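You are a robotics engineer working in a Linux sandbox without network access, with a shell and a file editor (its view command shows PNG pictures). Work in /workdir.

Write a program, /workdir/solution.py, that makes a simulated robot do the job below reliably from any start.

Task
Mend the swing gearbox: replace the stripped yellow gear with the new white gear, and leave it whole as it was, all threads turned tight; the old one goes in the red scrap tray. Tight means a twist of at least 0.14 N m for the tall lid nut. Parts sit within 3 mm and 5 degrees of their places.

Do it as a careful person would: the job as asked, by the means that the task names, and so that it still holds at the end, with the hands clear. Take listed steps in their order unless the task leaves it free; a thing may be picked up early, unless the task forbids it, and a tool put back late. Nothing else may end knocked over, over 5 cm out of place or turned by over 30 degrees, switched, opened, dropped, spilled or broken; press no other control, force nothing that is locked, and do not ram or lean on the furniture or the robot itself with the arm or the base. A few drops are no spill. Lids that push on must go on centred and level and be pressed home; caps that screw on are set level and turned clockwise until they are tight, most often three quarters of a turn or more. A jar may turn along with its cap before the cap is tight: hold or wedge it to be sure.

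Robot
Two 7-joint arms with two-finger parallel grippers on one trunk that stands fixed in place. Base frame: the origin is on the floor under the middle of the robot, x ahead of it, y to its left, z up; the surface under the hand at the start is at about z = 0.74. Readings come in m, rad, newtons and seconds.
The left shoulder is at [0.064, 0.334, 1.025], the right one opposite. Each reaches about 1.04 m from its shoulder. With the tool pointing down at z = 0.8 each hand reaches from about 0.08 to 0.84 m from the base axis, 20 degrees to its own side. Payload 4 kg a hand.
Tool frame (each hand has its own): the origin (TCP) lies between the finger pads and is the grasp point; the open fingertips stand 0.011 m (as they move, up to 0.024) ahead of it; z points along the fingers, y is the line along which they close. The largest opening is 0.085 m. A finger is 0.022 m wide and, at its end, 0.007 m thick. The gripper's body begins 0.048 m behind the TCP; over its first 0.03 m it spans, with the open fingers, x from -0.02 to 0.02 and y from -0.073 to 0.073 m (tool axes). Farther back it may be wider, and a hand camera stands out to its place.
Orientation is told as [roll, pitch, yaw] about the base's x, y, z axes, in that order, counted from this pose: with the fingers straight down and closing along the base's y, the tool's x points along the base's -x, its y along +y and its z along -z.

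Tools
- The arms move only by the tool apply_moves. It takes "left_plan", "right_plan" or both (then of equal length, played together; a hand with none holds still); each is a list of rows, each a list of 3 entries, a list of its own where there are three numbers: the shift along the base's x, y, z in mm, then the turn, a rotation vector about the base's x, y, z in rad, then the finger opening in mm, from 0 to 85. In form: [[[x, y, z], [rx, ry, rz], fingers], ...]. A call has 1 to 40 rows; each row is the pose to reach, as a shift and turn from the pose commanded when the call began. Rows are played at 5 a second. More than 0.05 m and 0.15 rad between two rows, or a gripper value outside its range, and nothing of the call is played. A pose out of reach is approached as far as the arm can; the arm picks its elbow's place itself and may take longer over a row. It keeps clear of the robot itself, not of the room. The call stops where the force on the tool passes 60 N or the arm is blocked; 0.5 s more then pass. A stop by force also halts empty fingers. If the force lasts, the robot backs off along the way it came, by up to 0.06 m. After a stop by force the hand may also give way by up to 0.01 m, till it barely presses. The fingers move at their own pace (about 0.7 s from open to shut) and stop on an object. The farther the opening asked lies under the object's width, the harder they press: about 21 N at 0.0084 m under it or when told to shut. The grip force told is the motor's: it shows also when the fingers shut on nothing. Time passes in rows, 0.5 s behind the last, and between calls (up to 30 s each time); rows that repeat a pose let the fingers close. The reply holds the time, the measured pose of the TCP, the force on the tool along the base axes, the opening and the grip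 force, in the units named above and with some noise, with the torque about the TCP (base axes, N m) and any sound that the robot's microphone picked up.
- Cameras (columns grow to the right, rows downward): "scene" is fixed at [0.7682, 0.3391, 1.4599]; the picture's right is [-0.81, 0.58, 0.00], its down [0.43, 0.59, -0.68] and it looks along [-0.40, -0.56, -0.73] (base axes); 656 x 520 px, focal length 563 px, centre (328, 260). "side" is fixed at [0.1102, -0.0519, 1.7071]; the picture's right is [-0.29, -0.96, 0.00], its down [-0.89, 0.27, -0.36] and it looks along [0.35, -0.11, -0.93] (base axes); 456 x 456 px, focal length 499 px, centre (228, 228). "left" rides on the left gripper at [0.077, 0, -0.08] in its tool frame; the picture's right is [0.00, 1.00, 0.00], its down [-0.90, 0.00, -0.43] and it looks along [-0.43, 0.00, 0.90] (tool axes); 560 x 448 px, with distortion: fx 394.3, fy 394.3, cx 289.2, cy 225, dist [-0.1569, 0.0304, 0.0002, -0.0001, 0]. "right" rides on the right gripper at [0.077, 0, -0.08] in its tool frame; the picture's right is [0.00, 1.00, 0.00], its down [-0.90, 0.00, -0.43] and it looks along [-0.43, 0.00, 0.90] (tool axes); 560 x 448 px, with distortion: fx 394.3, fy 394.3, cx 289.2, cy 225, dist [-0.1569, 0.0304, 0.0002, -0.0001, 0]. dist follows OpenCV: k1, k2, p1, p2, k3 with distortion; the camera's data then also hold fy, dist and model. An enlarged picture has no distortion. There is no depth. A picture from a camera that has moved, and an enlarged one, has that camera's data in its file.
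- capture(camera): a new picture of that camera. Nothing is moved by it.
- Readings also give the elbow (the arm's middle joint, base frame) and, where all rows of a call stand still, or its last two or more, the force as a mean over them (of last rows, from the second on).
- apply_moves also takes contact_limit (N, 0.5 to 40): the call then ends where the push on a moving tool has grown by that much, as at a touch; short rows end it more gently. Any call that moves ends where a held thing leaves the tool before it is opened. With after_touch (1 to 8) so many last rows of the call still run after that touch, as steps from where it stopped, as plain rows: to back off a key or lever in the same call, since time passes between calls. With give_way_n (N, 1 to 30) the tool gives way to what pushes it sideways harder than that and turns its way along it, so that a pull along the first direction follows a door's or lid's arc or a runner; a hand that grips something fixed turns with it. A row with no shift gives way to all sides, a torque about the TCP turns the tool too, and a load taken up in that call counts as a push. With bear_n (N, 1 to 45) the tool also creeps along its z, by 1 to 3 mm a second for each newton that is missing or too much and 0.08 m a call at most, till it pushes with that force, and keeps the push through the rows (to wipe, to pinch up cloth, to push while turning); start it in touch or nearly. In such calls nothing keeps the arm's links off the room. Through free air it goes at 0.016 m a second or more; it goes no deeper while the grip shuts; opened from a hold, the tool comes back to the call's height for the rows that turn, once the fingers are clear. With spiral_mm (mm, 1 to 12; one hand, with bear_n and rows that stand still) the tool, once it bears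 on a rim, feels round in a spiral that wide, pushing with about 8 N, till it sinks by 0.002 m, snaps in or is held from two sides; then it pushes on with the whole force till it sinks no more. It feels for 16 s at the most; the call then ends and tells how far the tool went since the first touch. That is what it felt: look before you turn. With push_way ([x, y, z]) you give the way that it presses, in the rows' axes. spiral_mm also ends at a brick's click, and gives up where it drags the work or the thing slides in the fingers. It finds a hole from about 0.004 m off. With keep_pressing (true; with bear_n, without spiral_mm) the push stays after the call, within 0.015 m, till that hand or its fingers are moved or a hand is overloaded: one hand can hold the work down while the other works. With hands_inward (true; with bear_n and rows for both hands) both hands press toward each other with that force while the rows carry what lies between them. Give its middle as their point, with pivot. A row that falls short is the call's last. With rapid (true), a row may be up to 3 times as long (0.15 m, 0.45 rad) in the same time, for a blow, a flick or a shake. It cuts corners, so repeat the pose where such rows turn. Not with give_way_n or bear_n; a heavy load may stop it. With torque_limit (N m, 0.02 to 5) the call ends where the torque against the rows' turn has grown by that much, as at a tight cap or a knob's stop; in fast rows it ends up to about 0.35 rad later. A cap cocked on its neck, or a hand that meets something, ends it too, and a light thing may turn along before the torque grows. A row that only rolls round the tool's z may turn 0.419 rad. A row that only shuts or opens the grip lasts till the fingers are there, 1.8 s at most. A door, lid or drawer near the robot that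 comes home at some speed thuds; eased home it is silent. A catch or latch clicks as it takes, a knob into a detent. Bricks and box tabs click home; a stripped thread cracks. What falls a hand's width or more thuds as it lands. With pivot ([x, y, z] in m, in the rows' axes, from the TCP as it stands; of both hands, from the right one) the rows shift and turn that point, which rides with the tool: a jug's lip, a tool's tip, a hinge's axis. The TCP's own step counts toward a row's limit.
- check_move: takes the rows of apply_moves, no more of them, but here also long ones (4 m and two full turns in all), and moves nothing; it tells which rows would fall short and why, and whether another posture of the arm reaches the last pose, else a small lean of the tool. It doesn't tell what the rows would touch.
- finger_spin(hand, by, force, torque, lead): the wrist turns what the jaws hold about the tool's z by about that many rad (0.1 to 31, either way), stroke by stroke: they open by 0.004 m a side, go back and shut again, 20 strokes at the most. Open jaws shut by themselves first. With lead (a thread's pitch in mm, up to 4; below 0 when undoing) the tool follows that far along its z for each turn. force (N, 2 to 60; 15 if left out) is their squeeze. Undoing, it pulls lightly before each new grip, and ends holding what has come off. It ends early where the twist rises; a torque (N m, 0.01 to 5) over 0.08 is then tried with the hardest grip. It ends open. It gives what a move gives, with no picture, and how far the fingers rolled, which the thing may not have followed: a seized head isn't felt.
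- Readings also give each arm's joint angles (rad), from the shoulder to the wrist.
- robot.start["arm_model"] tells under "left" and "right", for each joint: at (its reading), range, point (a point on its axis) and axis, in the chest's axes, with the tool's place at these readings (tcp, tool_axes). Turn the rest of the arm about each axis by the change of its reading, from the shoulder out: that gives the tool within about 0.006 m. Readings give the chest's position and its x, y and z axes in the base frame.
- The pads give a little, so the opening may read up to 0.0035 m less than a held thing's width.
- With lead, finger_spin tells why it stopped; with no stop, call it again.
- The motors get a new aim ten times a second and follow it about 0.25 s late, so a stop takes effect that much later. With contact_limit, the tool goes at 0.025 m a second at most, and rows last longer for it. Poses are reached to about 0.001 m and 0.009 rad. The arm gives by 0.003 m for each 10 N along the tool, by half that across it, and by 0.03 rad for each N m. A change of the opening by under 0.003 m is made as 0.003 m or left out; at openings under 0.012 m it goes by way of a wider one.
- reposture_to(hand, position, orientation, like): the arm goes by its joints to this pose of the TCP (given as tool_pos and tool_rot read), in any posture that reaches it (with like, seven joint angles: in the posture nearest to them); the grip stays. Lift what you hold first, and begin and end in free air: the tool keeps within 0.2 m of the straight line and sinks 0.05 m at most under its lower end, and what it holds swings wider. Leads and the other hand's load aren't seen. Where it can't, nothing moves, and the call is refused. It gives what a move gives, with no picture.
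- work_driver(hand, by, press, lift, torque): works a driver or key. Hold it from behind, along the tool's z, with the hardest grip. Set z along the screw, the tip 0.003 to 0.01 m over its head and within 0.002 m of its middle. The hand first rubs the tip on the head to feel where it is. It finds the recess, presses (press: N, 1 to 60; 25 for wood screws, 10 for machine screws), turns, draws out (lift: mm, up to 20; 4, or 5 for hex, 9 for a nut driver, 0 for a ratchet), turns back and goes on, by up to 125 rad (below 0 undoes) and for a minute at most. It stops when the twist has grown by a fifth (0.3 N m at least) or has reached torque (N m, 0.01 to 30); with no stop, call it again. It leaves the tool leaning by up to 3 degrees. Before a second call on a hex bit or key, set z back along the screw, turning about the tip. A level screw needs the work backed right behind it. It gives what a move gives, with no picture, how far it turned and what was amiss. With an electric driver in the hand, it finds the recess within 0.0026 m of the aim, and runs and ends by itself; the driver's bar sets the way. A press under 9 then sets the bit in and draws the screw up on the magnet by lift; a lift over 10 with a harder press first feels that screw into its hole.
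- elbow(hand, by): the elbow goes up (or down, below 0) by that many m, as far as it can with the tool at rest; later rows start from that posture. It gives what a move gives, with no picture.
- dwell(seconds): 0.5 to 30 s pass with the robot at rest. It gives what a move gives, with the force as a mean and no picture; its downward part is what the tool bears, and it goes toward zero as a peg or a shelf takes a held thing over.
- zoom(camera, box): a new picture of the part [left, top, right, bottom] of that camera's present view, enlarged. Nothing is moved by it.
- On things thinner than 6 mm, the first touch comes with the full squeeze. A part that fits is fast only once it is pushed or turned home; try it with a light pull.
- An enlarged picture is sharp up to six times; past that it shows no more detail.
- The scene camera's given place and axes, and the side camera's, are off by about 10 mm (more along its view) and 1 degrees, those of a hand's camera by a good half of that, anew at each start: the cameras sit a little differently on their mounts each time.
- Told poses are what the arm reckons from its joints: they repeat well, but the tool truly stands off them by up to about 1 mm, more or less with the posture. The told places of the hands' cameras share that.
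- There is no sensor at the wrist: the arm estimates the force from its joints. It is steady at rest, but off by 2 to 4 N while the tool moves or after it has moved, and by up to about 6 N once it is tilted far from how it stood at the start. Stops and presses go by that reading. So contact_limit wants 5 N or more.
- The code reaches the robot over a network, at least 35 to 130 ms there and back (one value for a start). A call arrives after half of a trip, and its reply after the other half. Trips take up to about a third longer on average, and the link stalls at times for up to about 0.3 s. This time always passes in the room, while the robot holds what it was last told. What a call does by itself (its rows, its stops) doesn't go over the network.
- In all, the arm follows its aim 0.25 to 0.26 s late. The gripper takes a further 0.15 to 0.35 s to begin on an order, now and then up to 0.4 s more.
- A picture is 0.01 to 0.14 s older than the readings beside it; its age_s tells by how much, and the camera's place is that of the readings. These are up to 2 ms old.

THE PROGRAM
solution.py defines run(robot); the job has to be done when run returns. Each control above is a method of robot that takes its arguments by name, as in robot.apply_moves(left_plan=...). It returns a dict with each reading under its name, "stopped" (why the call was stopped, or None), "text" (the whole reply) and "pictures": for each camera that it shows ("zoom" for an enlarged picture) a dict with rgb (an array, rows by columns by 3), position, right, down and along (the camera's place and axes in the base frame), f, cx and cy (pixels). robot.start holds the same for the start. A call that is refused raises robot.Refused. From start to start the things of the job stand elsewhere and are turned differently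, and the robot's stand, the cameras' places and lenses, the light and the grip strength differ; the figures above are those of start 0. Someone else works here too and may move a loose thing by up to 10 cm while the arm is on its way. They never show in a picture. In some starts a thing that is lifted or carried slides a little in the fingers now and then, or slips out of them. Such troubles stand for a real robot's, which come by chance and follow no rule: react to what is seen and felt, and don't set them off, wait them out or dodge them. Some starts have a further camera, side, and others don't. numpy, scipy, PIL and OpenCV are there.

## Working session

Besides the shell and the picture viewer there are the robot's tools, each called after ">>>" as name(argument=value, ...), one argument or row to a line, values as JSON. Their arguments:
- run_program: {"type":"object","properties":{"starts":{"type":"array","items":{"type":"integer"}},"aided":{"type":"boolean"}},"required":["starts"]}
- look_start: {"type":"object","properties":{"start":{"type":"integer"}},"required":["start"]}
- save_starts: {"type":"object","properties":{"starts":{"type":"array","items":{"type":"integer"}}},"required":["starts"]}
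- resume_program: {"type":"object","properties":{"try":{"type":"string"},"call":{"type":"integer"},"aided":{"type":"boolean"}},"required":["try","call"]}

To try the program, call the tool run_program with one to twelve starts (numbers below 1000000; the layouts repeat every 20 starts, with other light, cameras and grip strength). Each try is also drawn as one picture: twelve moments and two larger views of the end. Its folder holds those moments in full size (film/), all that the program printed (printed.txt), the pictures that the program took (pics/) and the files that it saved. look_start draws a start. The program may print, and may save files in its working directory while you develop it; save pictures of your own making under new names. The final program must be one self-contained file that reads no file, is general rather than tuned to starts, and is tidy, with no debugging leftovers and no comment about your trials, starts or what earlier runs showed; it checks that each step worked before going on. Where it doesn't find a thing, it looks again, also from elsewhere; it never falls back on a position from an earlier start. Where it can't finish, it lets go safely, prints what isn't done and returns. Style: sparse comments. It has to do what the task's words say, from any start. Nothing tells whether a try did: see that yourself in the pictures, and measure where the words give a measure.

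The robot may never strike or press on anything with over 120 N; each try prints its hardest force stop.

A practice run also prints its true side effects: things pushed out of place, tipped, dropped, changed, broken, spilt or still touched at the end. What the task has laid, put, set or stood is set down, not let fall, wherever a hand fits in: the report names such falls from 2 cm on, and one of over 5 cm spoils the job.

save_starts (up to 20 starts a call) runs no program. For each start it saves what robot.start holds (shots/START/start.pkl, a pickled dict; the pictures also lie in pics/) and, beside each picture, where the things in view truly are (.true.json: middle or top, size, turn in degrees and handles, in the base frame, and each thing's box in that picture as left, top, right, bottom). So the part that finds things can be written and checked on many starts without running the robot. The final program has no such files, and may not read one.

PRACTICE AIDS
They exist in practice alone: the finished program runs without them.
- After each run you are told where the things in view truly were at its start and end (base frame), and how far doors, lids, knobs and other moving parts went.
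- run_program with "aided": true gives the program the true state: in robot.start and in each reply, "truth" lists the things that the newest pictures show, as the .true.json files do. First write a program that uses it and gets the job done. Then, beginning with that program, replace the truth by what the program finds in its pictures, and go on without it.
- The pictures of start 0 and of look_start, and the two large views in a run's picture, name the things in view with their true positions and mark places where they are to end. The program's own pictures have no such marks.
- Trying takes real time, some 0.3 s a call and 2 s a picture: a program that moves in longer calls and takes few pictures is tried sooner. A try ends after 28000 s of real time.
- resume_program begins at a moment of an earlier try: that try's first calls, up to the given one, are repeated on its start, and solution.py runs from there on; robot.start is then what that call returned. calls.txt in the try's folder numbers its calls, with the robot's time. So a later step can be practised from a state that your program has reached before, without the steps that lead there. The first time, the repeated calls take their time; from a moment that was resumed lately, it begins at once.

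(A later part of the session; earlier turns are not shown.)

```bash
cd /workdir && ls && wc -l src/* && cat src/a_core.py
```

```text
__pycache__
dev
pics
runs
shots
solution.py
src
start0
  331 src/a_core.py
   95 src/b_models.py
  108 src/c_find.py
  122 src/d_hand.py
  355 src/e_job.py
   76 src/z_dev.py
 1087 total
"""Replace the stripped gear of the swing gearbox with the right arm and its hand camera.

Lengths are in mm, poses are 4 x 4 matrices in the base frame.
"""
from collections import namedtuple

import cv2
import numpy as np
from scipy.optimize import least_squares
from scipy.spatial.transform import Rotation

PI = np.pi
UP = np.array([0.0, 0.0, 1.0])


class Trouble(Exception):
    """A step did not work and could not be put right."""


# ---------------------------------------------------------------- poses

def pose(place=(0, 0, 0), turn=(0, 0, 0)):
    T = np.eye(4)
    T[:3, :3] = Rotation.from_rotvec(turn).as_matrix()
    T[:3, 3] = place
    return T


def spun(angle):
    return pose(turn=UP * angle)


def raised(T, height):
    return pose(UP * height) @ T


def placed(T, place):
    return pose(np.asarray(place) - T[:3, 3]) @ T


def inverse(T):
    return np.linalg.inv(T)


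def mapped(T, points):
    return np.asarray(points, float) @ T[:3, :3].T + T[:3, 3]


def rotvec(T):
    return Rotation.from_matrix(T[:3, :3]).as_rotvec()


def heading(T):
    return np.arctan2(T[1, 0] - T[0, 1], T[0, 0] + T[1, 1])


def lean(T):
    return np.arccos(np.clip(T[2, 2], -1, 1))


def gap(A, B):
    return np.linalg.norm(A[:3, 3] - B[:3, 3])


def wrap(angle, period=2 * PI):
    return (angle + period / 2) % period - period / 2


def level(angle):
    return np.array([np.cos(angle), np.sin(angle), 0.0])


# ---------------------------------------------------------------- shapes

# Styles: 'sharp' shows all edges, 'round' rims and silhouettes, 'line' a flat outline, 'mask' only hides.
Prism = namedtuple('Prism', 'corners z0 z1 style')


def disc(radius, z0, z1, x=0.0, y=0.0, style='round', sides=32):
    angles = np.arange(sides) * 2 * PI / sides
    return Prism(np.c_[np.cos(angles), np.sin(angles)] * radius + [x, y], z0, z1, style)


def ring(radius, z, x=0.0, y=0.0):
    return disc(radius, z, z, x, y, 'line')


def block(x0, x1, y0, y1, z0, z1, style='sharp'):
    return Prism(np.array([[x0, y0], [x1, y0], [x1, y1], [x0, y1]], float), z0, z1, style)


def shifted(prisms, x, y, z):
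    return [Prism(p.corners + [x, y], p.z0 + z, p.z1 + z, p.style) for p in prisms]


class Shape:
    """A union of convex prisms along z, sampled along its edges."""

    def __init__(self, prisms, step=1.0):
        self.prisms, self.hulls, rows = prisms, [], []

        def sample(a, b, faces=np.zeros(6)):
            length = np.linalg.norm(b - a)
            count = max(1, int(length / step + 0.37))
            rows.extend(np.r_[a + (b - a) * (i + 0.5) / count, (b - a) / length, faces] for i in range(count))

        for corners, z0, z1, style in prisms:
            sides = np.roll(corners, -1, axis=0) - corners
            normals = np.c_[sides[:, 1], -sides[:, 0], np.zeros(len(sides))] / np.hypot(*sides.T)[:, None]
            if style != 'line':
                self.hulls.append((np.vstack([normals, UP, -UP]), np.r_[(normals[:, :2] * corners).sum(1), z1, -z0]))
            for i, corner in enumerate(corners if style != 'mask' else []):
                for z in {z0, z1}:
                    sample(np.r_[corner, z], np.r_[corner + sides[i], z])
                if style != 'line':
                    sample(np.r_[corner, z0], np.r_[corner, z1], np.r_[normals[i - 1], normals[i]] * (style == 'round'))
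        self.points, self.tangents, self.before, self.after = np.split(np.reshape(rows, (-1, 12)), 4, axis=1)

    def hides(self, points, eye):
        hidden = np.zeros(len(points), bool)
        for normals, offsets in self.hulls:
            outside = points @ normals.T - offsets + 0.15
            rate = (eye - points) @ normals.T + 1e-9
            crossing = -outside / rate
            hidden |= np.where(rate < 0, crossing, 0).max(1).clip(0) < np.where(rate > 0, crossing, 1).min(1).clip(None, 1)
        return hidden

    def distance(self, points):
        return min((points @ normals.T - offsets).max(1).min(initial=np.inf) for normals, offsets in self.hulls)

    def seen_from(self, eye):
        sight = eye - self.points
        index = np.flatnonzero((sight * self.before).sum(1) * (sight * self.after).sum(1) <= 0)
        return index[~self.hides(self.points[index], eye)]


def tip_reach(opening):
    """How far the fingertips stand ahead of the TCP."""
    return np.interp(opening, [0, 20, 40, 62, 85], [24.3, 23.5, 21.5, 17.5, 11.0])


def paired(boxes, style):
    return [block(-x, x, *sorted((side * y0, side * y1)), z0, z1, style)
            for x, y0, y1, z0, z1 in boxes for side in (-1, 1)]


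def finger_mask(opening):
    half, tip = opening / 2, -tip_reach(opening)
    return Shape(paired([(12, half - 0.3, half + 9, tip - 1, tip + 42), (15, half + 5, half + 16, tip + 6, tip + 42),
                         (21, half - 4, half + 45, tip + 36, 70)], 'mask'))


def gripper(opening):
    """The room that the gripper takes on its way in along its axis."""
    half, tip = opening / 2, -tip_reach(opening)
    fingers = paired([(11, half, half + 7.5, tip, 50), (14, half + 5, half + 15, tip + 16, 50),
                      (20, half, min(half + 42, 73), tip + 38, 78)], 'sharp')
    return Shape(fingers + [block(-55, 55, -70, 70, 70, 200), block(-115, -20, -35, 35, 50, 200)], 5)


# ---------------------------------------------------------------- pictures

def told_camera(picture):
    u, _, vt = np.linalg.svd(np.array([picture['right'], picture['down'], picture['along']]).T)
    T = pose(np.array(picture['position']) * 1000)
    T[:3, :3] = u @ vt
    return T


class View:
    """A picture of the hand camera. `fix` is the error of the camera's mount, `screens` what hides the scene."""

    def __init__(self, picture, fix, screens=()):
        self.rgb = np.asarray(picture['rgb'], np.float32)
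        self.smooth = cv2.GaussianBlur(self.rgb, (0, 0), 0.8)
        self.focal, self.centre = picture['f'], np.array([picture['cx'], picture['cy']])
        self.lens = np.array(picture.get('dist', np.zeros(5)), float)
        self.told, self.fix, self.screens = told_camera(picture), fix, list(screens)

    @property
    def camera(self):
        return self.told @ self.fix

    @property
    def eye(self):
        return self.camera[:3, 3]

    def pixels(self, local):
        x, y = (local[..., :2] / local[..., 2:].clip(1)).clip(-1.5, 1.5).T
        k1, k2, p1, p2, k3 = self.lens
        r2 = x * x + y * y
        gain = 1 + r2 * (k1 + r2 * (k2 + r2 * k3))
        return self.centre + self.focal * np.array([x * gain + 2 * p1 * x * y + p2 * (r2 + 2 * x * x),
                                                    y * gain + p1 * (r2 + 2 * y * y) + 2 * p2 * x * y]).T

    def project(self, points):
        return self.pixels(mapped(inverse(self.camera), points))

    def inside(self, uv):
        return ((uv > 4) & (uv < np.array(self.rgb.shape[1::-1]) - 5)).all(-1)

    def clear(self, points, others=()):
        free = self.inside(self.project(points))
        for shape, T in self.screens + list(others):
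            index, back = np.flatnonzero(free), inverse(T)
            free[index] = ~shape.hides(mapped(back, points[index]), mapped(back, self.eye))
        return free

    def scale(self, point):
        return self.focal / np.linalg.norm(point - self.eye)

    def onto(self, points, z):
        """Where the lines of sight through these points meet the level z."""
        return self.eye + (points - self.eye) * (z - self.eye[2]) / (points[..., 2:] - self.eye[2])

    def read(self, uv, image=None):
        uv = uv.astype(np.float32)
        return cv2.remap(self.smooth if image is None else image, uv[..., 0], uv[..., 1], cv2.INTER_CUBIC,
                         borderMode=cv2.BORDER_REPLICATE)

    def plan(self, centre, cells, cell):
        """The picture redrawn on a level grid round `centre`, the grid, and where it is in view."""
        steps = np.arange(-cells, cells + 1) * cell
        grid = centre + np.dstack([*np.meshgrid(steps, steps), np.zeros((len(steps),) * 2)])
        uv = self.project(grid)
        image = cv2.GaussianBlur(self.rgb, (0, 0), max(0.6, 0.5 * cell * self.scale(centre)))
        return self.read(uv, image), grid, self.inside(uv)

    def edges(self, shape, T, others=()):
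        """Visible edge points in the shape's frame, with their pixels and normals in the picture."""
        index = shape.seen_from(mapped(inverse(T), self.eye))
        index = index[self.clear(mapped(T, shape.points[index]), others)]
        points = shape.points[index]
        uv = self.project(mapped(T, points))
        along = self.project(mapped(T, points + 0.1 * shape.tangents[index])) - uv
        return points, uv, along[:, ::-1] * [1, -1] / (np.hypot(*along.T)[:, None] + 1e-9)

    def nearest_edges(self, uv, normals, reach):
        """Offsets along the normals to the likeliest edges, and their contrast."""
        steps = np.arange(-reach - 1, reach + 1.01, 0.5)
        lines = uv[:, None] + steps[:, None] * normals[:, None]
        along = normals[:, None, ::-1] * [1.2, -1.2]
        profile = (self.read(lines - along) + self.read(lines) + self.read(lines + along)) / 3
        slope = np.linalg.norm(profile[:, 2:] - profile[:, :-2], axis=2)
        low, mid, high, steps = slope[:, :-2], slope[:, 1:-1], slope[:, 2:], steps[2:-2]
        peaks = (mid >= low) & (mid > high)
        best = np.arange(len(uv)), np.argmax(peaks * np.sqrt(mid) * np.exp(-1.4 * (steps / reach) ** 2), axis=1)
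        curve = np.minimum(low[best] - 2 * mid[best] + high[best], -1e-6)
        return steps[best[1]] + 0.25 * np.clip((low[best] - high[best]) / curve, -1, 1), mid[best] * peaks[best]


def directions(image, floor=3.0):
    """Edge direction at doubled angle, near unit length wherever there is a distinct edge."""
    gx, gy = (np.atleast_3d(cv2.Sobel(image, cv2.CV_32F, *order, scale=1 / 8)) for order in ((1, 0), (0, 1)))
    xx, yy, xy = (gx * gx).sum(2), (gy * gy).sum(2), (gx * gy).sum(2)
    return np.dstack([xx - yy, 2 * xy]) / (xx + yy + floor ** 2 + 3 * np.median(xx + yy))[..., None]


def doubled(normals):
    angle = 2 * np.arctan2(normals[:, 1], normals[:, 0])
    return np.c_[np.cos(angle), np.sin(angle)].astype(np.float32)


def scan(shape, poses, views, reach, cell, tint=None):
    """Slide each pose sideways by up to `reach` to where its edges match best; best poses first."""
    centre = np.mean([mapped(T, shape.points.mean(0)) for T in poses], axis=0)
    slide = int(reach / cell)
    scores = np.zeros((len(poses), 2 * slide + 1, 2 * slide + 1), np.float32)
    for view in views:
        outlines = []
        for T in poses:
            index = shape.seen_from(mapped(inverse(T), view.eye))
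            points = view.onto(mapped(T, shape.points[index]), centre[2])
            along = view.onto(mapped(T, shape.points[index] + 0.1 * shape.tangents[index]), centre[2]) - points
            outlines.append((np.rint((points - centre)[:, :2] / cell).astype(int), -doubled(along)))
        half = max(np.abs(cells).max() for cells, _ in outlines)
        image, _, seen = view.plan(centre, half + slide, cell)
        field = cv2.GaussianBlur(directions(tint(image) if tint else image) * seen[..., None], (0, 0), 0.8)
        for score, (cells, weights) in zip(scores, outlines):
            template = np.zeros((2 * half + 1, 2 * half + 1, 2), np.float32)
            np.add.at(template, tuple(cells.T[::-1] + half), weights / len(cells))
            score += cv2.matchTemplate(field, template, cv2.TM_CCORR)
    found = []
    for i in np.argsort(-scores.max((1, 2))):
        row, column = np.unravel_index(scores[i].argmax(), scores[i].shape)
        found.append(pose(np.array([column - slide, row - slide, 0]) * cell) @ poses[i])
    return found


Match = namedtuple('Match', 'pose score')
NO_MATCH = Match(None, 0.0)


def fit(shape, start, views, slack, reaches=(2, 1.2, 0.8, 0.5, 0.4), others=(), axes=np.eye(4), mount_slack=None):
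    """Refine a pose on the edges in the views; the score is the share of edges that were found.

    `slack` tells how far the pose may stray along and about `axes` (in the shape's frame). With
    `mount_slack` the views' common mount error is refined too.
    """
    spread = np.r_[slack, () if mount_slack is None else mount_slack]
    x, first_fix, tiny = np.zeros(len(spread)), views[0].fix, 1e-4
    nudges = [pose(step[:3], step[3:]) for step in np.eye(6) * tiny]
    T, back = start, inverse(axes)
    for reach in np.repeat(reaches, 2):
        system, pull, found, total = np.diag(spread ** -2.0), -x / spread ** 2, 0.0, 0
        for view in views:
            points, uv, normals = view.edges(shape, T, others)
            if len(points) < 8:
                continue
            scale = view.scale(mapped(T, points.mean(0)))
            span = max(2.0, reach * scale)
            offsets, contrast = view.nearest_edges(uv, normals, span)
            distinct = np.clip((contrast - 3) / 6, 0, 1)
            weights = distinct / (1 + (offsets / (0.35 * span)) ** 2) ** 2
            chain = inverse(view.camera) @ T
            chains = [chain @ axes @ N @ back for N in nudges] + [inverse(N) @ chain for N in nudges[:len(x) - 6]]
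            J = np.array([((view.pixels(mapped(C, points)) - uv) * normals).sum(1) for C in chains]) / tiny
            weighted = J * weights * 40 / len(points) / (0.15 * span) ** 2
            system += weighted @ J.T
            pull += weighted @ offsets
            found += (distinct * (np.abs(offsets) < 0.4 * span)).sum()
            total += len(points)
        x += np.linalg.solve(system, pull)
        T = start @ axes @ pose(x[:3], x[3:6]) @ back
        for view in views if len(x) > 6 else ():
            view.fix = first_fix @ pose(x[6:9], x[9:])
    return Match(T, found / max(total, 0.1 * len(shape.points), 1))


def best(matches):
    return max(matches, key=lambda match: match.score, default=NO_MATCH)
```

```bash
cd /workdir && cat src/b_models.py src/c_find.py
```

```text
# ---------------------------------------------------------------- the things of the job
# A part's origin is the middle of its underside, the gearbox's is the foot of its shaft's axis.

TABLE = 740.0
TOOTH = 2 * PI / 22
PITCH = 0.8
STUDS = (42.0, -56.0)
SHAFT_TOP, STUD_TOP, BOARD_TOP, PEG_TOP = 110.8, 73.5, 12.0, 20.0
PEG_PLACES = ((62, 42), (62, -42), (-62, 34), (-62, -34), (62, 0))

FLANK = np.array([[14.88, -1.5], [17.15, -0.65], [17.15, 0.65], [14.88, 1.5]])
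TEETH = Prism(np.vstack([FLANK @ spun(k * TOOTH)[:2, :2].T for k in range(22)]), 8, 8, 'line')
GEAR = Shape([TEETH, disc(15, 0, 8, style='mask'), disc(7.5, 8, 20), ring(3.19, 20)], 1.5)
KNOB = Shape([disc(5.5, 0, 13.5), disc(9.75, 13.5, 24.8)])
NUT = Shape([disc(5.47, 0.6, 28.5), disc(10, 28.5, 39, style='mask'), disc(9, 39, 40.3, style='mask'), ring(9.2, 40.5)])
SPRING = Shape([disc(6.12, 3.3, 13.3), ring(4.22, 13.5)])
LID = Shape([block(-22.9, 22.9, -44, 29.8, 0, 30), disc(9, 30, 36.9), ring(3.65, 36.9)]
            + [prism for y in STUDS for prism in (disc(7.1, 0, 3, 0, y, sides=16), ring(3, 3, 0, y))], 2)

STAND = [block(-36, 133.9, -71.9, 78, 0, 7.9), block(-23, 23, -44, 30, 8, 58, 'mask'),
         block(42, 140, -24, 62, 8, 112, 'mask'), block(20, 50, 6, 30, 55, 85, 'mask')]
GEARBOX = Shape([STAND[0], *STAND[2:], block(-23, 23, -44, 30, 8, 49, 'mask'), disc(3.05, 58, SHAFT_TOP),
                 block(-23, 23, -44, 30, 58.4, 58.4, 'line'), block(-20.3, 20.3, -41.3, 27.3, 58.4, 58.4, 'line'),
                 block(-23, -20.4, -44, 30, 48, 58.3, 'mask'), block(20.4, 23, -44, 30, 48, 58.3, 'mask'),
                 block(-23, 23, -44, -41.4, 48, 58.3, 'mask'), block(-23, 23, 27.4, 30, 48, 58.3, 'mask'),
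                 block(-6, 6, 30, 48.4, 50, 58), block(-6, 6, -63, -44, 50, 58), disc(7, 52, 70, 0, -27.3, 'mask')]
                + [disc(2.47, 58, STUD_TOP, 0, y, sides=16) for y in STUDS], 2)
WHOLE_GEARBOX = Shape(STAND + shifted(LID.prisms[:2], 0, 0, 58) + shifted(KNOB.prisms, 0, 0, 99)
                      + [prism for y in STUDS for prism in (*shifted(NUT.prisms, 0, y, 62), disc(6.5, 8, 61, 0, y, 'mask'))], 2.5)
PEGS = Shape([disc(2.0 if x > 0 else 2.26, BOARD_TOP, PEG_TOP, x, y, sides=16) for x, y in PEG_PLACES])
BOARD = Shape([block(-94.9, 94.9, -64.9, 64.9, 1.1, BOARD_TOP)] + PEGS.prisms, 4)
TRAY = Shape([block(-65, 65, -50, 50, 28, 28, 'line'), block(-65, 65, -50, 50, 0, 4, 'mask')]
             + [block(*side, 0, 28, 'mask')
                for side in ((-65, -62, -50, 50), (62, 65, -50, 50), (-65, 65, -50, -47), (-65, 65, 47, 50))], 3)


def blue(rgb):
    return rgb[..., 2] - rgb[..., 0]


def white(rgb):
    return 2 * rgb.min(-1) - rgb.max(-1)


def yellow(rgb):
    return rgb[..., 1] - rgb[..., 2]


def red(rgb):
    return 255 * (rgb[..., 0] - rgb[..., 1]) / (rgb[..., 0] + 10)


class Thing:
    def __init__(self, name, shape):
        self.name, self.shape = name, shape
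        self.support, self.local = None, None

    @property
    def pose(self):
        return self.support.pose @ self.local if self.support else self.local

    def is_at(self, T):
        self.local = inverse(self.support.pose) @ T if self.support else T

    def lay(self, support, T):
        self.support = support
        self.is_at(T)


class Part(Thing):
    """A part that gets handled.

    `hold` is where the TCP grips it and `flat` the hand's heading there, `period` the turn after which
    it looks the same, `leanings` the tilts and heights of its middle with which it may lie.
    """

    def __init__(self, name, shape, tint, hold, width, opening, period=None, flat=0.0, leanings=()):
        super().__init__(name, shape)
        self.tint, self.hold, self.width, self.opening, self.flat = tint, np.array(hold, float), width, opening, flat
        self.period = period or PI / 8
        self.turns = np.arange(0, period, 0.072) if period else [0.0]
        self.spin_slack = 0.05 if period else 1e-4
        self.height = round(shape.points[:, 2].max())
        self.leanings = [(0.0, self.height / 2), *leanings]
        self.seat = self.place = None

    @property
    def middle(self):
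        return mapped(self.pose, UP * self.height / 2)


# Where a part goes: on what, how, over a post of which height, and with which heading of the hand.
Place = namedtuple('Place', 'support local post yaw')


# ---------------------------------------------------------------- finding things

def ground(view, z=TABLE):
    """Where the middle of the picture meets the level z."""
    return view.onto(view.eye + view.camera[:3, 2], z)


def spots(views, tint, radius, z, others=()):
    """Places at the level z where a patch of about this radius stands out all round in a tint, strongest first."""
    found, cell = [], radius / 5
    around = np.rint([8 * level(k * PI / 8)[:2] for k in range(16)]).astype(int)
    for view in views:
        image, grid, seen = view.plan(ground(view, z), int(0.75 * (view.eye[2] - z) / cell), cell)
        surround = cv2.GaussianBlur(tint(image), (0, 0), 0.8)
        surround = np.percentile([np.roll(surround, shift, (0, 1)) for shift in around], 80, axis=0)
        patches = (cv2.GaussianBlur(tint(image), (0, 0), 2.2) - surround).astype(np.float32) * seen
        peaks = (patches == cv2.dilate(patches, np.ones((11, 11)))) & (patches > 5)
        free = view.clear(grid[peaks], others)
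        found += zip(patches[peaks][free], grid[peaks][free])
    places = []
    for _, place in sorted(found, key=lambda spot: -spot[0]):
        if all(np.linalg.norm(place - known) > 2 * radius for known in places):
            places.append(place)
    return places


def share_seen(shape, T, view):
    return view.clear(mapped(T, shape.points)).mean()


def find_gearbox(views):
    matches = []
    for view in views:
        for place in spots([view], blue, 10, TABLE + 124)[:2]:
            poses = [pose(place - UP * 124) @ spun(k * PI / 36) for k in range(72)]
            T = scan(WHOLE_GEARBOX, poses, [view], 12, 2)[0]
            T, score = fit(WHOLE_GEARBOX, T, [view], [8, 8, 12, 0.02, 0.02, 0.05], (4, 2.5, 1.5))
            matches.append(Match(T, score * share_seen(WHOLE_GEARBOX, T, view)))
    return best(matches)


def find_oblong(shape, views, shades, others):
    """Find a flat oblong thing on the table whose redness lies between the two `shades`."""
    matches = []
    for view in views:
        poses = [pose(ground(view)) @ spun(k * PI / 36) for k in range(36)]
        for T in scan(shape, poses, [view], 260, 4, red)[:6]:
            middle = mapped(T, [(x, y, 6) for x in (-35, 0, 35) for y in (-25, 0, 25)])
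            shade = np.median(red(view.read(view.project(middle)[None])))
            if shades[0] < shade < shades[1] and view.clear(middle, others).mean() > 0.6:
                T, score = fit(shape, T, [view], [6, 6, 1, 0.003, 0.003, 0.06], (5, 3, 1.5), others)
                matches.append(Match(T, score * share_seen(shape, T, view)))
    return best(matches)


def calibrate(views, rough):
    """Find the error of the camera's mount, and the gearbox's pose, from views all round the gearbox."""
    sightings = []
    for view in views:
        view.fix = np.eye(4)
        ahead = mapped(rough, UP * 90) - view.eye
        poses = [pose(ahead * push / np.linalg.norm(ahead)) @ rough @ spun(turn)
                 for push in (-16, -8, 0, 8, 16) for turn in (-0.04, 0, 0.04)]
        T, score = best(fit(WHOLE_GEARBOX, T, [view], [8, 8, 12, 0.02, 0.02, 0.05], (4, 2.5, 1.5, 0.8))
                        for T in scan(WHOLE_GEARBOX, poses, [view], 36, 1.5)[:2])
        if score > 0.5:
            sightings.append((view, T))
    if len(sightings) < 4:
        return NO_MATCH
    marks = WHOLE_GEARBOX.points[::25]

    def misfit(x):
        fix, T = pose(x[:3], x[3:6]), rough @ pose(x[6:9], x[9:])
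        errors = [view.pixels(mapped(inverse(view.told @ fix) @ T, marks)) - view.project(mapped(seen, marks))
                  for view, seen in sightings]
        return np.r_[np.ravel(errors), x / [6, 6, 10, 0.015, 0.015, 0.015, 20, 20, 2, 0.003, 0.003, 0.1]]

    x = least_squares(misfit, np.zeros(12), loss='soft_l1', x_scale=[1, 1, 1, 0.01, 0.01, 0.01] * 2).x
    for view in views:
        view.fix = pose(x[:3], x[3:6])
    return fit(WHOLE_GEARBOX, rough @ pose([x[6], x[7], 0], UP * x[11]), views, [3, 3, 1, 0.003, 0.003, 0.02],
               (2, 1.2, 0.8, 0.5), mount_slack=[3, 3, 3, 0.01, 0.01, 0.01])


def find_part(part, point, views, surfaces, others):
    """Find a loose part near a point, in any way that it may lie on the surfaces' levels."""
    middle, matches = pose(UP * part.height / 2), []
    for z in surfaces:
        for tilt, height in part.leanings:
            slant = 0.1 if 0 < tilt < 3 else 1e-3
            poses = [pose(views[0].onto(point, z + height), level(k * PI / 10) * tilt) @ spun(turn) @ inverse(middle)
                     for k in range(20 if 0 < tilt < 3 else 1) for turn in part.turns]
            matches += [fit(part.shape, T, views, [2, 2, 2, slant, slant, 0.05], (2.2, 1.5, 1, 0.6, 0.4), others, middle)
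                        for T in scan(part.shape, poses, views, 18, 0.6)[:3]]
    return best(matches)


def follow(shape, T, views, others, reach):
    """Measure anew a thing that stands on the table and may have been shifted by up to `reach`."""
    slack = [2, 2, 0.05, 1e-4, 1e-4, 0.02]
    match = fit(shape, T, views, slack, (2, 1.2, 0.8, 0.5), others)
    if match.score > 0.5:
        return match
    poses = scan(shape, [T @ spun(turn) for turn in np.arange(-6, 7) * 0.03], views[:1], reach, 1.5)
    moved = best(fit(shape, T, views, slack, (2, 1.2, 0.8, 0.5), others) for T in poses[:2])
    return moved if moved.score > 1.25 * match.score else match
```

```bash
cd /workdir && cat src/d_hand.py src/e_job.py
```

```text
# ---------------------------------------------------------------- the arm

CAMERA, SIGHT = np.array([-77.0, 0.0, 80.0]), np.array([0.43, 0.0, -0.903])
LOWEST_YAW = 0.45
INWARD_POSTURE = [1.2, 0.25, 0.8, 1.7, 0.15, 1.45, -2.0]


class Dropped(Exception):
    """The part has left the fingers."""


def viewpoint(point, yaw, tilt, distance, roll=0.0):
    """The pose of the hand from which its camera looks straight at a point."""
    T = spun(yaw) @ pose(turn=[0, tilt, 0]) @ pose(turn=[roll, 0, 0])
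    return placed(T, point - mapped(T, CAMERA + SIGHT * distance))


def wrist_yaw(T):
    """The heading as an angle within the wrist's range."""
    return (heading(T) - LOWEST_YAW) % (2 * PI) + LOWEST_YAW


class Hand:
    """The right gripper. Its frame is the tool's, turned so that z points up when the fingers point down."""

    def __init__(self, robot):
        self.robot, self.fix, self.mounts, self.opening, self.held = robot, np.eye(4), [], 85.0, None
        self.note(robot.start)
        self.aim = self.pose

    def note(self, reply):
        self.pose = pose(np.array(reply['right_tool_pos']) * 1000, Rotation.from_euler('xyz', reply['right_tool_rot']).as_rotvec())
        self.width = reply['right_grip_width'] * 1000
        self.wrist = reply['right_joint angles'][6]
        self.stopped, self.text = reply['stopped'] or '', reply['text']

    def path(self, targets, step):
        poses, A, middle = [], self.aim, self.wrist + 3.3
        yaw = middle + wrap(heading(A) - middle)
        for B in targets:
            a = np.r_[A[:3, 3], yaw, rotvec(spun(-yaw) @ A)]
            yaw = yaw + wrap(heading(B) - yaw) if abs(wrap(heading(B) - yaw)) < 0.1 else wrist_yaw(B)
            b = np.r_[B[:3, 3], yaw, rotvec(spun(-yaw) @ B)]
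            count = int(max(gap(A, B) / step, (abs(b[3] - a[3]) + np.linalg.norm((b - a)[4:])) / 0.148)) + 1
            poses += [pose(x[:3], UP * x[3]) @ pose(turn=x[4:]) for x in np.linspace(a, b, count + 1)[1:]]
            A = B
        return poses

    def rows(self, poses):
        rows, turn = [], np.zeros(3)
        for T in poses:
            short = rotvec(T @ inverse(self.aim))
            long = short * (1 - 2 * PI / (np.linalg.norm(short) + 1e-12))
            turn = min(short, long, key=lambda way: np.linalg.norm(way - turn))
            rows.append([(T - self.aim)[:3, 3].tolist(), turn.tolist(), float(self.opening)])
        return rows

    def move(self, *targets, step=40, rest=0, **options):
        """Go through the targets in rows of `step` mm; tells whether nothing stopped the hand."""
        poses = self.path(targets, step)
        poses += poses[-1:] * rest
        for first in range(0, len(poses), 40):
            start, played = self.aim, poses[first:first + 40]
            self.note(self.robot.apply_moves(right_plan=self.rows(played), **options))
            self.aim = self.pose if self.stopped or 'bear_n' in options else played[-1]
            if 'as was asked' in self.stopped and 'contact_limit' in options:
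                way = (played[-1] - start)[:3, 3]
                share = (self.pose - start)[:3, 3] @ way / (way @ way + 1e-9)
                self.aim = placed(min(played, key=lambda T: gap(T, self.pose)), start[:3, 3] + share * way)
            if self.held and self.width < self.held.width - 5:
                raise Dropped()
            if self.stopped:
                return False
        return True

    def fingers(self, opening):
        self.opening = opening
        self.move(self.aim, rest=1)

    def press(self, force, spiral):
        self.move(self.aim, rest=2, bear_n=force, spiral_mm=spiral)

    def twist(self, torque):
        """Turn on clockwise what is between the fingers; tells whether it took that torque."""
        self.note(self.robot.finger_spin(hand='right', by=2.0, force=20, torque=torque, lead=PITCH))
        self.aim, self.opening = self.pose, self.width
        return 'torque' in self.stopped

    def reposture(self, T):
        orientation = Rotation.from_matrix(T[:3, :3]).as_euler('xyz').tolist()
        self.note(self.robot.reposture_to(hand='right', position=(T[:3, 3] / 1000).tolist(), orientation=orientation,
                                          like=INWARD_POSTURE))
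        self.aim = self.pose

    def view(self, reply):
        picture = next(iter(reply['pictures'].values()))
        told = told_camera(picture)
        if 'zoom' not in reply['pictures']:
            self.mounts.append(inverse(self.pose) @ told)
            self.pose = told @ inverse(np.mean(self.mounts, axis=0))
        return View(picture, self.fix, [(finger_mask(self.width), self.pose)])

    def look(self, *points, margin=22):
        """A picture, and an enlarged one of the given points."""
        wide = self.view(self.robot.capture(camera='right'))
        lag = inverse(self.aim) @ self.pose
        self.aim = self.aim @ pose(0.5 * lag[:3, 3], 0.3 * rotvec(lag))
        if not points:
            return [wide]
        uv, size = wide.project(np.array(points)), np.array(wide.rgb.shape[1::-1])
        half = size * np.clip(((np.ptp(uv, axis=0) / 2 + margin * wide.scale(points[0])) / size).max(), 0.1, 0.45)
        centre = np.clip((uv.min(0) + uv.max(0)) / 2, half, size - half)
        box = np.r_[centre - half, centre + half].astype(int).tolist()
        return [wide, self.view(self.robot.zoom(camera='right', box=box))]


def park_left_arm(robot):
    shift = np.array([280.0, 500.0, 1130.0]) - np.array(robot.start['left_tool_pos']) * 1000
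    steps = np.linspace(0, shift, int(np.linalg.norm(shift) / 45) + 2)[1:]
    robot.apply_moves(left_plan=[[step.tolist(), [0, 0, 0], 85] for step in steps])


# ---------------------------------------------------------------- the job

SURVEY = [(390, -300), (390, -130), (390, 40)]
WIDER_SURVEY = [(300, -220), (500, -220), (500, 0), (300, 0), (390, 170)]
ROUND_GEARBOX = [(PI / 2, 0, 180, 0), (PI / 2, 0.35, 190, 0), (PI / 2 + 0.6, 0, 200, 0.3),
                 (PI, 0, 200, 0), (3 * PI / 2, 0, 200, 0), (PI + 0.6, 0.35, 260, 0)]
CRUISE = TABLE + 134
SEEN = 0.32
STROKE = (0.9, 5.9)


class Job:
    def __init__(self, robot):
        self.hand = Hand(robot)
        self.table = Thing('table', Shape([block(-2000, 2000, -2000, 2000, -100, 0, 'mask')]))
        self.table.is_at(pose(UP * TABLE))
        self.gearbox, self.board, self.tray = Thing('gearbox', GEARBOX), Thing('board', BOARD), Thing('tray', TRAY)
        self.knob = Part('knob', KNOB, blue, (0, 0, 35), 19.7, 34)
        self.nuts = [Part('lid nut', NUT, yellow, (0, 0, 54), 19.8, 31) for _ in STUDS]
        self.lid = Part('lid', LID, white, (0, -7, 34), 45.9, 58, 2 * PI, PI / 2)
        self.spring = Part('spring', SPRING, white, (0, 0, 25), 14.0, 25)
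        self.old, self.new = (Part(name, GEAR, tint, (0, 0, 33), 14.8, 19.5, TOOTH, PI / 2, [(0.62, 17)])
                              for name, tint in (('old gear', yellow), ('new gear', white)))
        self.fitted = [self.knob, *self.nuts, self.lid, self.spring, self.old]
        self.things = [self.gearbox, self.board, self.tray, self.new, *self.fitted]

    def others(self, *things):
        return [(other.shape, other.pose) for other in self.things if other not in things and other.local is not None]

    # ---- getting about

    def travel(self, target):
        """Go to a pose over the work, by way of a height that clears everything."""
        hand, here = self.hand, self.hand.aim
        height = CRUISE + (hand.held.hold[2] + 2 if hand.held else 24)
        above = [raised(T, max(0, height - T[2, 3])) for T in (here, target)]
        if np.hypot(*(target - here)[:2, 3]) < 4 and abs(wrap(heading(target) - heading(here))) < 0.1:
            arrived = hand.move(target, step=5, rest=1, contact_limit=10)
        elif gap(above[1], target) < 1:
            arrived = hand.move(*above, rest=2)
        else:
            arrived = hand.move(*above) and hand.move(target, step=5, rest=1, contact_limit=10)
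        if not arrived:
            hand.move(raised(hand.aim, 25), rest=2)
        return arrived

    def look_at(self, point, yaw=PI / 2, tilt=0.2, distance=280, roll=0.0, zoom=False):
        self.travel(viewpoint(np.asarray(point, float), yaw, tilt, distance, roll))
        return self.hand.look(*[point] * zoom, margin=42)

    def clearance(self, room, T, others):
        points, back = mapped(T, room.points), inverse(T)
        return min(min(shape.distance(mapped(inverse(P), points)), room.distance(mapped(back @ P, shape.points)))
                   for shape, P in others + [(self.table.shape, self.table.pose)])

    def roomy(self, poses, part, yaw):
        """Of these poses of the hand, the one nearest to a heading that leaves room round the gripper."""
        room, others = gripper(part.opening), self.others(part)
        poses = sorted((T for T in poses if 0.8 < wrist_yaw(T) < 6.4), key=lambda T: abs(wrist_yaw(T) - yaw))
        return max(poses, key=lambda T: min(self.clearance(room, T, others), 1.5 if part.place else 5))

    # ---- finding

    def survey(self, places):
        return [self.look_at((x, y, TABLE), PI / 2, 0.35, 440)[0] for x, y in places]

    def find_everything(self):
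        self.hand.reposture(viewpoint(np.r_[SURVEY[0], TABLE], PI / 2, 0.35, 440))
        views = self.survey(SURVEY)
        rough = find_gearbox(views)
        if rough.score < 0.5:
            views += self.survey(WIDER_SURVEY)
            rough = find_gearbox(views)
        if rough.score < 0.3:
            raise Trouble('the gearbox was not found')
        rough = pose([*rough.pose[:2, 3], TABLE]) @ spun(heading(rough.pose))
        close = [self.look_at(mapped(rough, [0, -7, 90]), *way)[0] for way in ROUND_GEARBOX]
        match = calibrate(close + views[1:2], rough)
        if match.score < 0.5:
            raise Trouble('the gearbox could not be measured')
        self.hand.fix = close[0].fix
        for view in views:
            view.fix = self.hand.fix
        self.gearbox.is_at(match.pose)
        self.table.is_at(pose(UP * match.pose[2, 3]))
        self.assign_seats()
        self.find_support(self.tray, views)
        self.find_support(self.board, views)
        self.seek(self.new, views)

    def assign_seats(self):
        seats = [(self.knob, 0, 99, SHAFT_TOP, PI), (self.lid, 0, 58, SHAFT_TOP, PI / 2),
                 (self.spring, 0, 72, SHAFT_TOP, PI / 2), (self.old, 0, 52, SHAFT_TOP, PI / 2)]
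        for part, y, z, top, yaw in seats + [(nut, y, 62, STUD_TOP, PI) for nut, y in zip(self.nuts, STUDS)]:
            part.seat = part.place = Place(self.gearbox, pose([0, y, z]), top - z, yaw + heading(self.gearbox.pose))
            part.support, part.local = self.gearbox, part.seat.local

    def find_support(self, thing, views=()):
        """Find the tray or the board, or the gearbox anew."""
        for places in ([] if views else SURVEY), WIDER_SURVEY:
            views = [*views, *self.survey(places)]
            others = self.others(thing, *(part for part in self.things if part.support is thing))
            if thing is self.gearbox:
                match = best(follow(GEARBOX, thing.pose, [view], self.others(thing), 120) for view in views)
            else:
                match = find_oblong(thing.shape, views, (95, 255) if thing is self.tray else (15, 95), others)
            if match.pose is None:
                continue
            T = pose([*match.pose[:2, 3], self.table.pose[2, 3]]) @ spun(heading(match.pose))
            close = self.look_at(T[:3, 3], PI if thing is self.tray else PI / 2, 0.05, 270)
            T, score = follow(thing.shape, T, close, others, 10)
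            if thing is self.board:
                close += self.look_at(T[:3, 3], PI / 2, 0.6, 270)
                T, _ = best(fit(PEGS, T @ spun(turn), close, [1, 1, 1, 1e-3, 1e-3, 0.02], (2, 1.2, 0.8, 0.5), others)
                            for turn in (0, PI))
            if score > 0.25:
                return thing.is_at(T)
        raise Trouble(f'the {thing.name} was not found')

    def seek(self, part, views=()):
        """Find a loose part: first where it last was, then all over the table."""
        last = None if part.local is None else part.middle
        part.support = part.local = part.place = None
        surfaces = self.table.pose[2, 3] + np.array([0, BOARD_TOP])
        for places in None, SURVEY, WIDER_SURVEY:
            views = self.survey(places) if places else views or self.look_at((*last[:2], TABLE), distance=330)
            for point in spots(views, part.tint, 16, TABLE + 15, self.others(self.board, self.tray))[:5]:
                self.travel(viewpoint(np.clip(point, (280, -340, TABLE), (460, 120, TABLE)), PI / 2, 0.35, 440))
                match = find_part(part, point, self.hand.look(point, margin=42)[1:], surfaces, self.others())
                if match.score > SEEN:
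                    point = mapped(match.pose, UP * part.height / 2)
                    close = [self.look_at(point, PI / 2, tilt, 260, zoom=True)[1] for tilt in (0.55, 0.05)]
                    match = find_part(part, point, close, surfaces, self.others())
                if match.score > SEEN:
                    return part.lay(self.table, match.pose)
        raise Trouble(f'the {part.name} was not found')

    def track(self, support, views):
        """Bring the pose of a support up to date; tells whether it stood about where it was believed."""
        if support is self.table:
            return True
        before = support.pose
        T, score = follow(support.shape, before, views, self.others(support), 15)
        if support is self.board:
            pegs = fit(PEGS, T, views, [0.6, 0.6, 0.1, 1e-4, 1e-4, 0.005], (1, 0.6, 0.4), self.others(support))
            T = pegs.pose
        if score < 0.22:
            self.find_support(support)
            return False
        support.is_at(T)
        return gap(before, T) < 4

    def sight(self, part, views):
        """Measure a part where it is believed to stand; tells whether it is there."""
        play = 0.7 if part.place and part.place.post and part is not self.spring else 2.0
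        slant = 0.02 if lean(part.pose) > 0.05 else 1e-3
        turns = part.turns if part is self.old else [0.0]
        match = best(fit(part.shape, part.pose @ spun(wrap(turn, part.period)), views,
                         [play, play, 0.2, slant, slant, part.spin_slack], (reach, 0.6, 0.4), self.others(part))
                     for turn in turns for reach in (1, 2.5))
        if match.score > SEEN:
            part.is_at(match.pose)
        return match.score > SEEN

    def sight_held(self, part, views):
        """Measure how the part sits between the pads, where it may have slid and swung."""
        axes, others = inverse(part.local) @ pose(-UP * 15), self.others(part)
        firm = fit(part.shape, part.pose, views, [0.3, 0.3, 0.15, 0.003, 0.003, part.spin_slack], (1, 0.6, 0.4), others, axes)
        part.is_at(firm.pose)
        return firm.score

    # ---- handling

    def grasp_pose(self, part):
        turns = part.flat + np.arange(0, 2 * PI - 0.01, min(part.period, PI))
        yaw = part.place.yaw if part.place else PI / 2
        return self.roomy([part.pose @ pose(part.hold) @ spun(turn) for turn in turns], part, yaw)

    def take(self, part):
        hand = self.hand
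        for _ in range(5):
            post = part.place.post if part.place else 0
            hover = pose(UP * (max(post, part.height) + 38 - part.hold[2]))
            hand.opening = part.opening + 12
            arrived = self.travel(self.grasp_pose(part) @ hover)
            views = hand.look(part.middle, margin=12 + part.width * 0.8)
            if not self.track(part.support, views):
                continue
            if not self.sight(part, views):
                self.seek(part)
            elif arrived and self.grip(part, self.grasp_pose(part), hover):
                return
        raise Trouble(f'the {part.name} could not be taken')

    def grip(self, part, grasp, hover):
        hand = self.hand
        hand.opening = part.opening
        if part in self.nuts and part.place is part.seat:
            grasp = placed(spun(STROKE[0]), grasp[:3, 3])
        hand.move(grasp @ hover, rest=1)
        hand.move(grasp, step=4, contact_limit=7)
        if gap(hand.pose, grasp) < 2.5:
            hand.fingers(part.width - 9)
            if abs(hand.width - part.width) < 2:
                if part in self.nuts and part.place is part.seat:
                    self.unscrew(part)
                if self.draw_off(part):
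                    return True
            hand.held = None
            hand.fingers(part.opening)
        hand.move(hand.aim @ hover, step=10)
        return False

    def draw_off(self, part):
        hand, place = self.hand, part.place
        part.lay(hand, part.pose)
        hand.held, part.place = part, None
        if hand.move(raised(hand.aim, (place.post if place else 0) + 14), step=4, contact_limit=14):
            return True
        raise Trouble(f'the {part.name} is stuck')

    def stroke(self, nut, start, end, squeeze, **options):
        """Turn a nut from one heading of the hand to another, following its thread."""
        hand = self.hand
        grasp = mapped(nut.pose, nut.hold)
        if hand.opening > nut.width:
            hand.move(pose(grasp) @ spun(start))
            hand.fingers(nut.width - squeeze)
        rise = (end - start) * PITCH / (2 * PI)
        nut.is_at(raised(nut.pose, rise))
        return hand.move(pose(grasp + UP * rise) @ spun(end), **options)

    def unscrew(self, nut):
        hand = self.hand
        for count in range(12):
            self.stroke(nut, *STROKE, 9)
            if count >= 5:
                turned = hand.aim
                free = hand.move(raised(turned, 5), step=1, contact_limit=6)
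                if free:
                    return nut.is_at(raised(nut.pose, 5))
                hand.move(turned, step=2)
            hand.fingers(nut.opening)
        raise Trouble('a lid nut would not come off')

    def screw(self, nut):
        hand = self.hand
        nut.is_at(raised(nut.seat.support.pose @ nut.seat.local, 3.5))
        self.stroke(nut, wrist_yaw(hand.aim), STROKE[0], 9)
        for _ in range(6):
            hand.fingers(nut.opening)
            if not self.stroke(nut, *STROKE[::-1], 4.5, torque_limit=0.12):
                break
        nut.local = nut.seat.local
        for torque in 0.2, 0.17, 0.15:
            hand.fingers(nut.opening)
            hand.move(pose(mapped(nut.pose, nut.hold)) @ spun(3.5))
            if hand.twist(torque):
                return True
        return False

    def placing_pose(self, part, place):
        seat = place.support.pose @ place.local
        turns = np.arange(0, 2 * PI - 0.01, part.period)
        return self.roomy([seat @ spun(turn) @ inverse(part.local) for turn in turns], part, place.yaw)

    def put(self, part, place):
        hand, hover = self.hand, place.post + 14
        for _ in range(6):
            part.place = place
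            arrived = self.travel(raised(self.placing_pose(part, place), hover))
            seat = place.support.pose @ place.local
            views = hand.look(part.middle, mapped(seat, UP * place.post), margin=8 + part.width * 0.8)
            self.sight_held(part, views)
            if self.track(place.support, views) and arrived and self.lower(part, place):
                break
        else:
            raise Trouble(f'the {part.name} would not go in its place')
        hand.held = None
        part.support, part.local = place.support, place.local @ spun(heading(inverse(seat) @ part.pose))
        done = self.screw(part) if part in self.nuts and place is part.seat else True
        hand.fingers(part.opening)
        top = place.support.pose[2, 3] + place.local[2, 3] + max(place.post, part.height)
        hand.move(raised(hand.aim, top + 38 - hand.aim[2, 3]), step=10, rest=2)
        views = hand.look(part.middle, margin=12 + part.width * 0.8)
        self.track(place.support, views)
        return self.sight(part, views) and done

    def lower(self, part, place):
        """Lower the held part over its post, feeling for the hole if need be; tells whether it is down."""
        hand, target = self.hand, self.placing_pose(part, place)
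        fitting = place is part.seat
        depth = 3.5 if fitting and part in self.nuts else 0.0
        hand.move(raised(target, place.post + 8), step=5, rest=1)
        hand.move(raised(target, place.post + 6), raised(target, depth - 1.5), step=2, contact_limit=6)
        if fitting and part is self.knob:
            hand.press(15, 3)
        elif place.post and hand.pose[2, 3] > target[2, 3] + depth + 1.5:
            hand.press(8, 3)
        if hand.pose[2, 3] < target[2, 3] + depth + 1.5:
            return True
        hand.move(raised(hand.aim, target[2, 3] + place.post + 14 - hand.aim[2, 3]), step=4, contact_limit=14)
        return False

    def shift(self, part, place):
        for _ in range(4):
            try:
                self.take(part)
                if self.put(part, place):
                    return
            except Dropped:
                self.hand.held = None
                self.hand.opening = 60
                self.seek(part)
        raise Trouble(f'the {part.name} could not be put in its place')

    def free_spot(self, part):
        """A place on the table that is clear of everything else, near the gearbox."""
        others = self.others(part)
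        places = [self.gearbox.pose[:3, 3] + radius * level(PI + turn)
                  for radius in (100, 125) for turn in np.arange(-1.2, 1.3, 0.2)]
        place = max(places, key=lambda place: min(shape.distance(mapped(inverse(T), [place + UP * 3])) for shape, T in others))
        return Place(self.table, pose([*place[:2], 0]), 0, PI / 2)

    def peg(self, index):
        return Place(self.board, pose([*PEG_PLACES[index], BOARD_TOP]), PEG_TOP - BOARD_TOP, PI / 2)

    def mend(self):
        self.find_everything()
        if lean(self.new.pose) > 0.1 or BOARD.distance(mapped(inverse(self.board.pose), [self.new.middle])) < 35:
            self.shift(self.new, self.free_spot(self.new))
        turn = PI * round(wrap(heading(self.gearbox.pose) - heading(self.board.pose)) / PI)
        parking = {self.knob: self.peg(2), self.nuts[0]: self.peg(0), self.nuts[1]: self.peg(1),
                   self.lid: Place(self.board, pose([0, 0, BOARD_TOP]) @ spun(turn), 0, PI / 2), self.spring: self.peg(3),
                   self.old: Place(self.tray, pose(UP * 4), 0, PI)}
        for part in self.fitted[:-1]:
            self.shift(part, parking[part])
        self.take(self.old)
        self.new.seat = self.old.seat._replace(local=self.old.seat.local @ spun(heading(inverse(self.gearbox.pose) @ self.old.pose)))
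        self.put(self.old, parking[self.old])
        for part in self.new, self.spring, self.lid, *self.nuts, self.knob:
            self.shift(part, part.seat)
        self.hand.opening = 85
        self.look_at(self.gearbox.pose[:3, 3], distance=400)


def run(robot):
    park_left_arm(robot)
    job = Job(robot)
    try:
        job.mend()
        print('The gearbox is mended.')
    except Trouble as trouble:
        print(f'Not done: {trouble}.')
```

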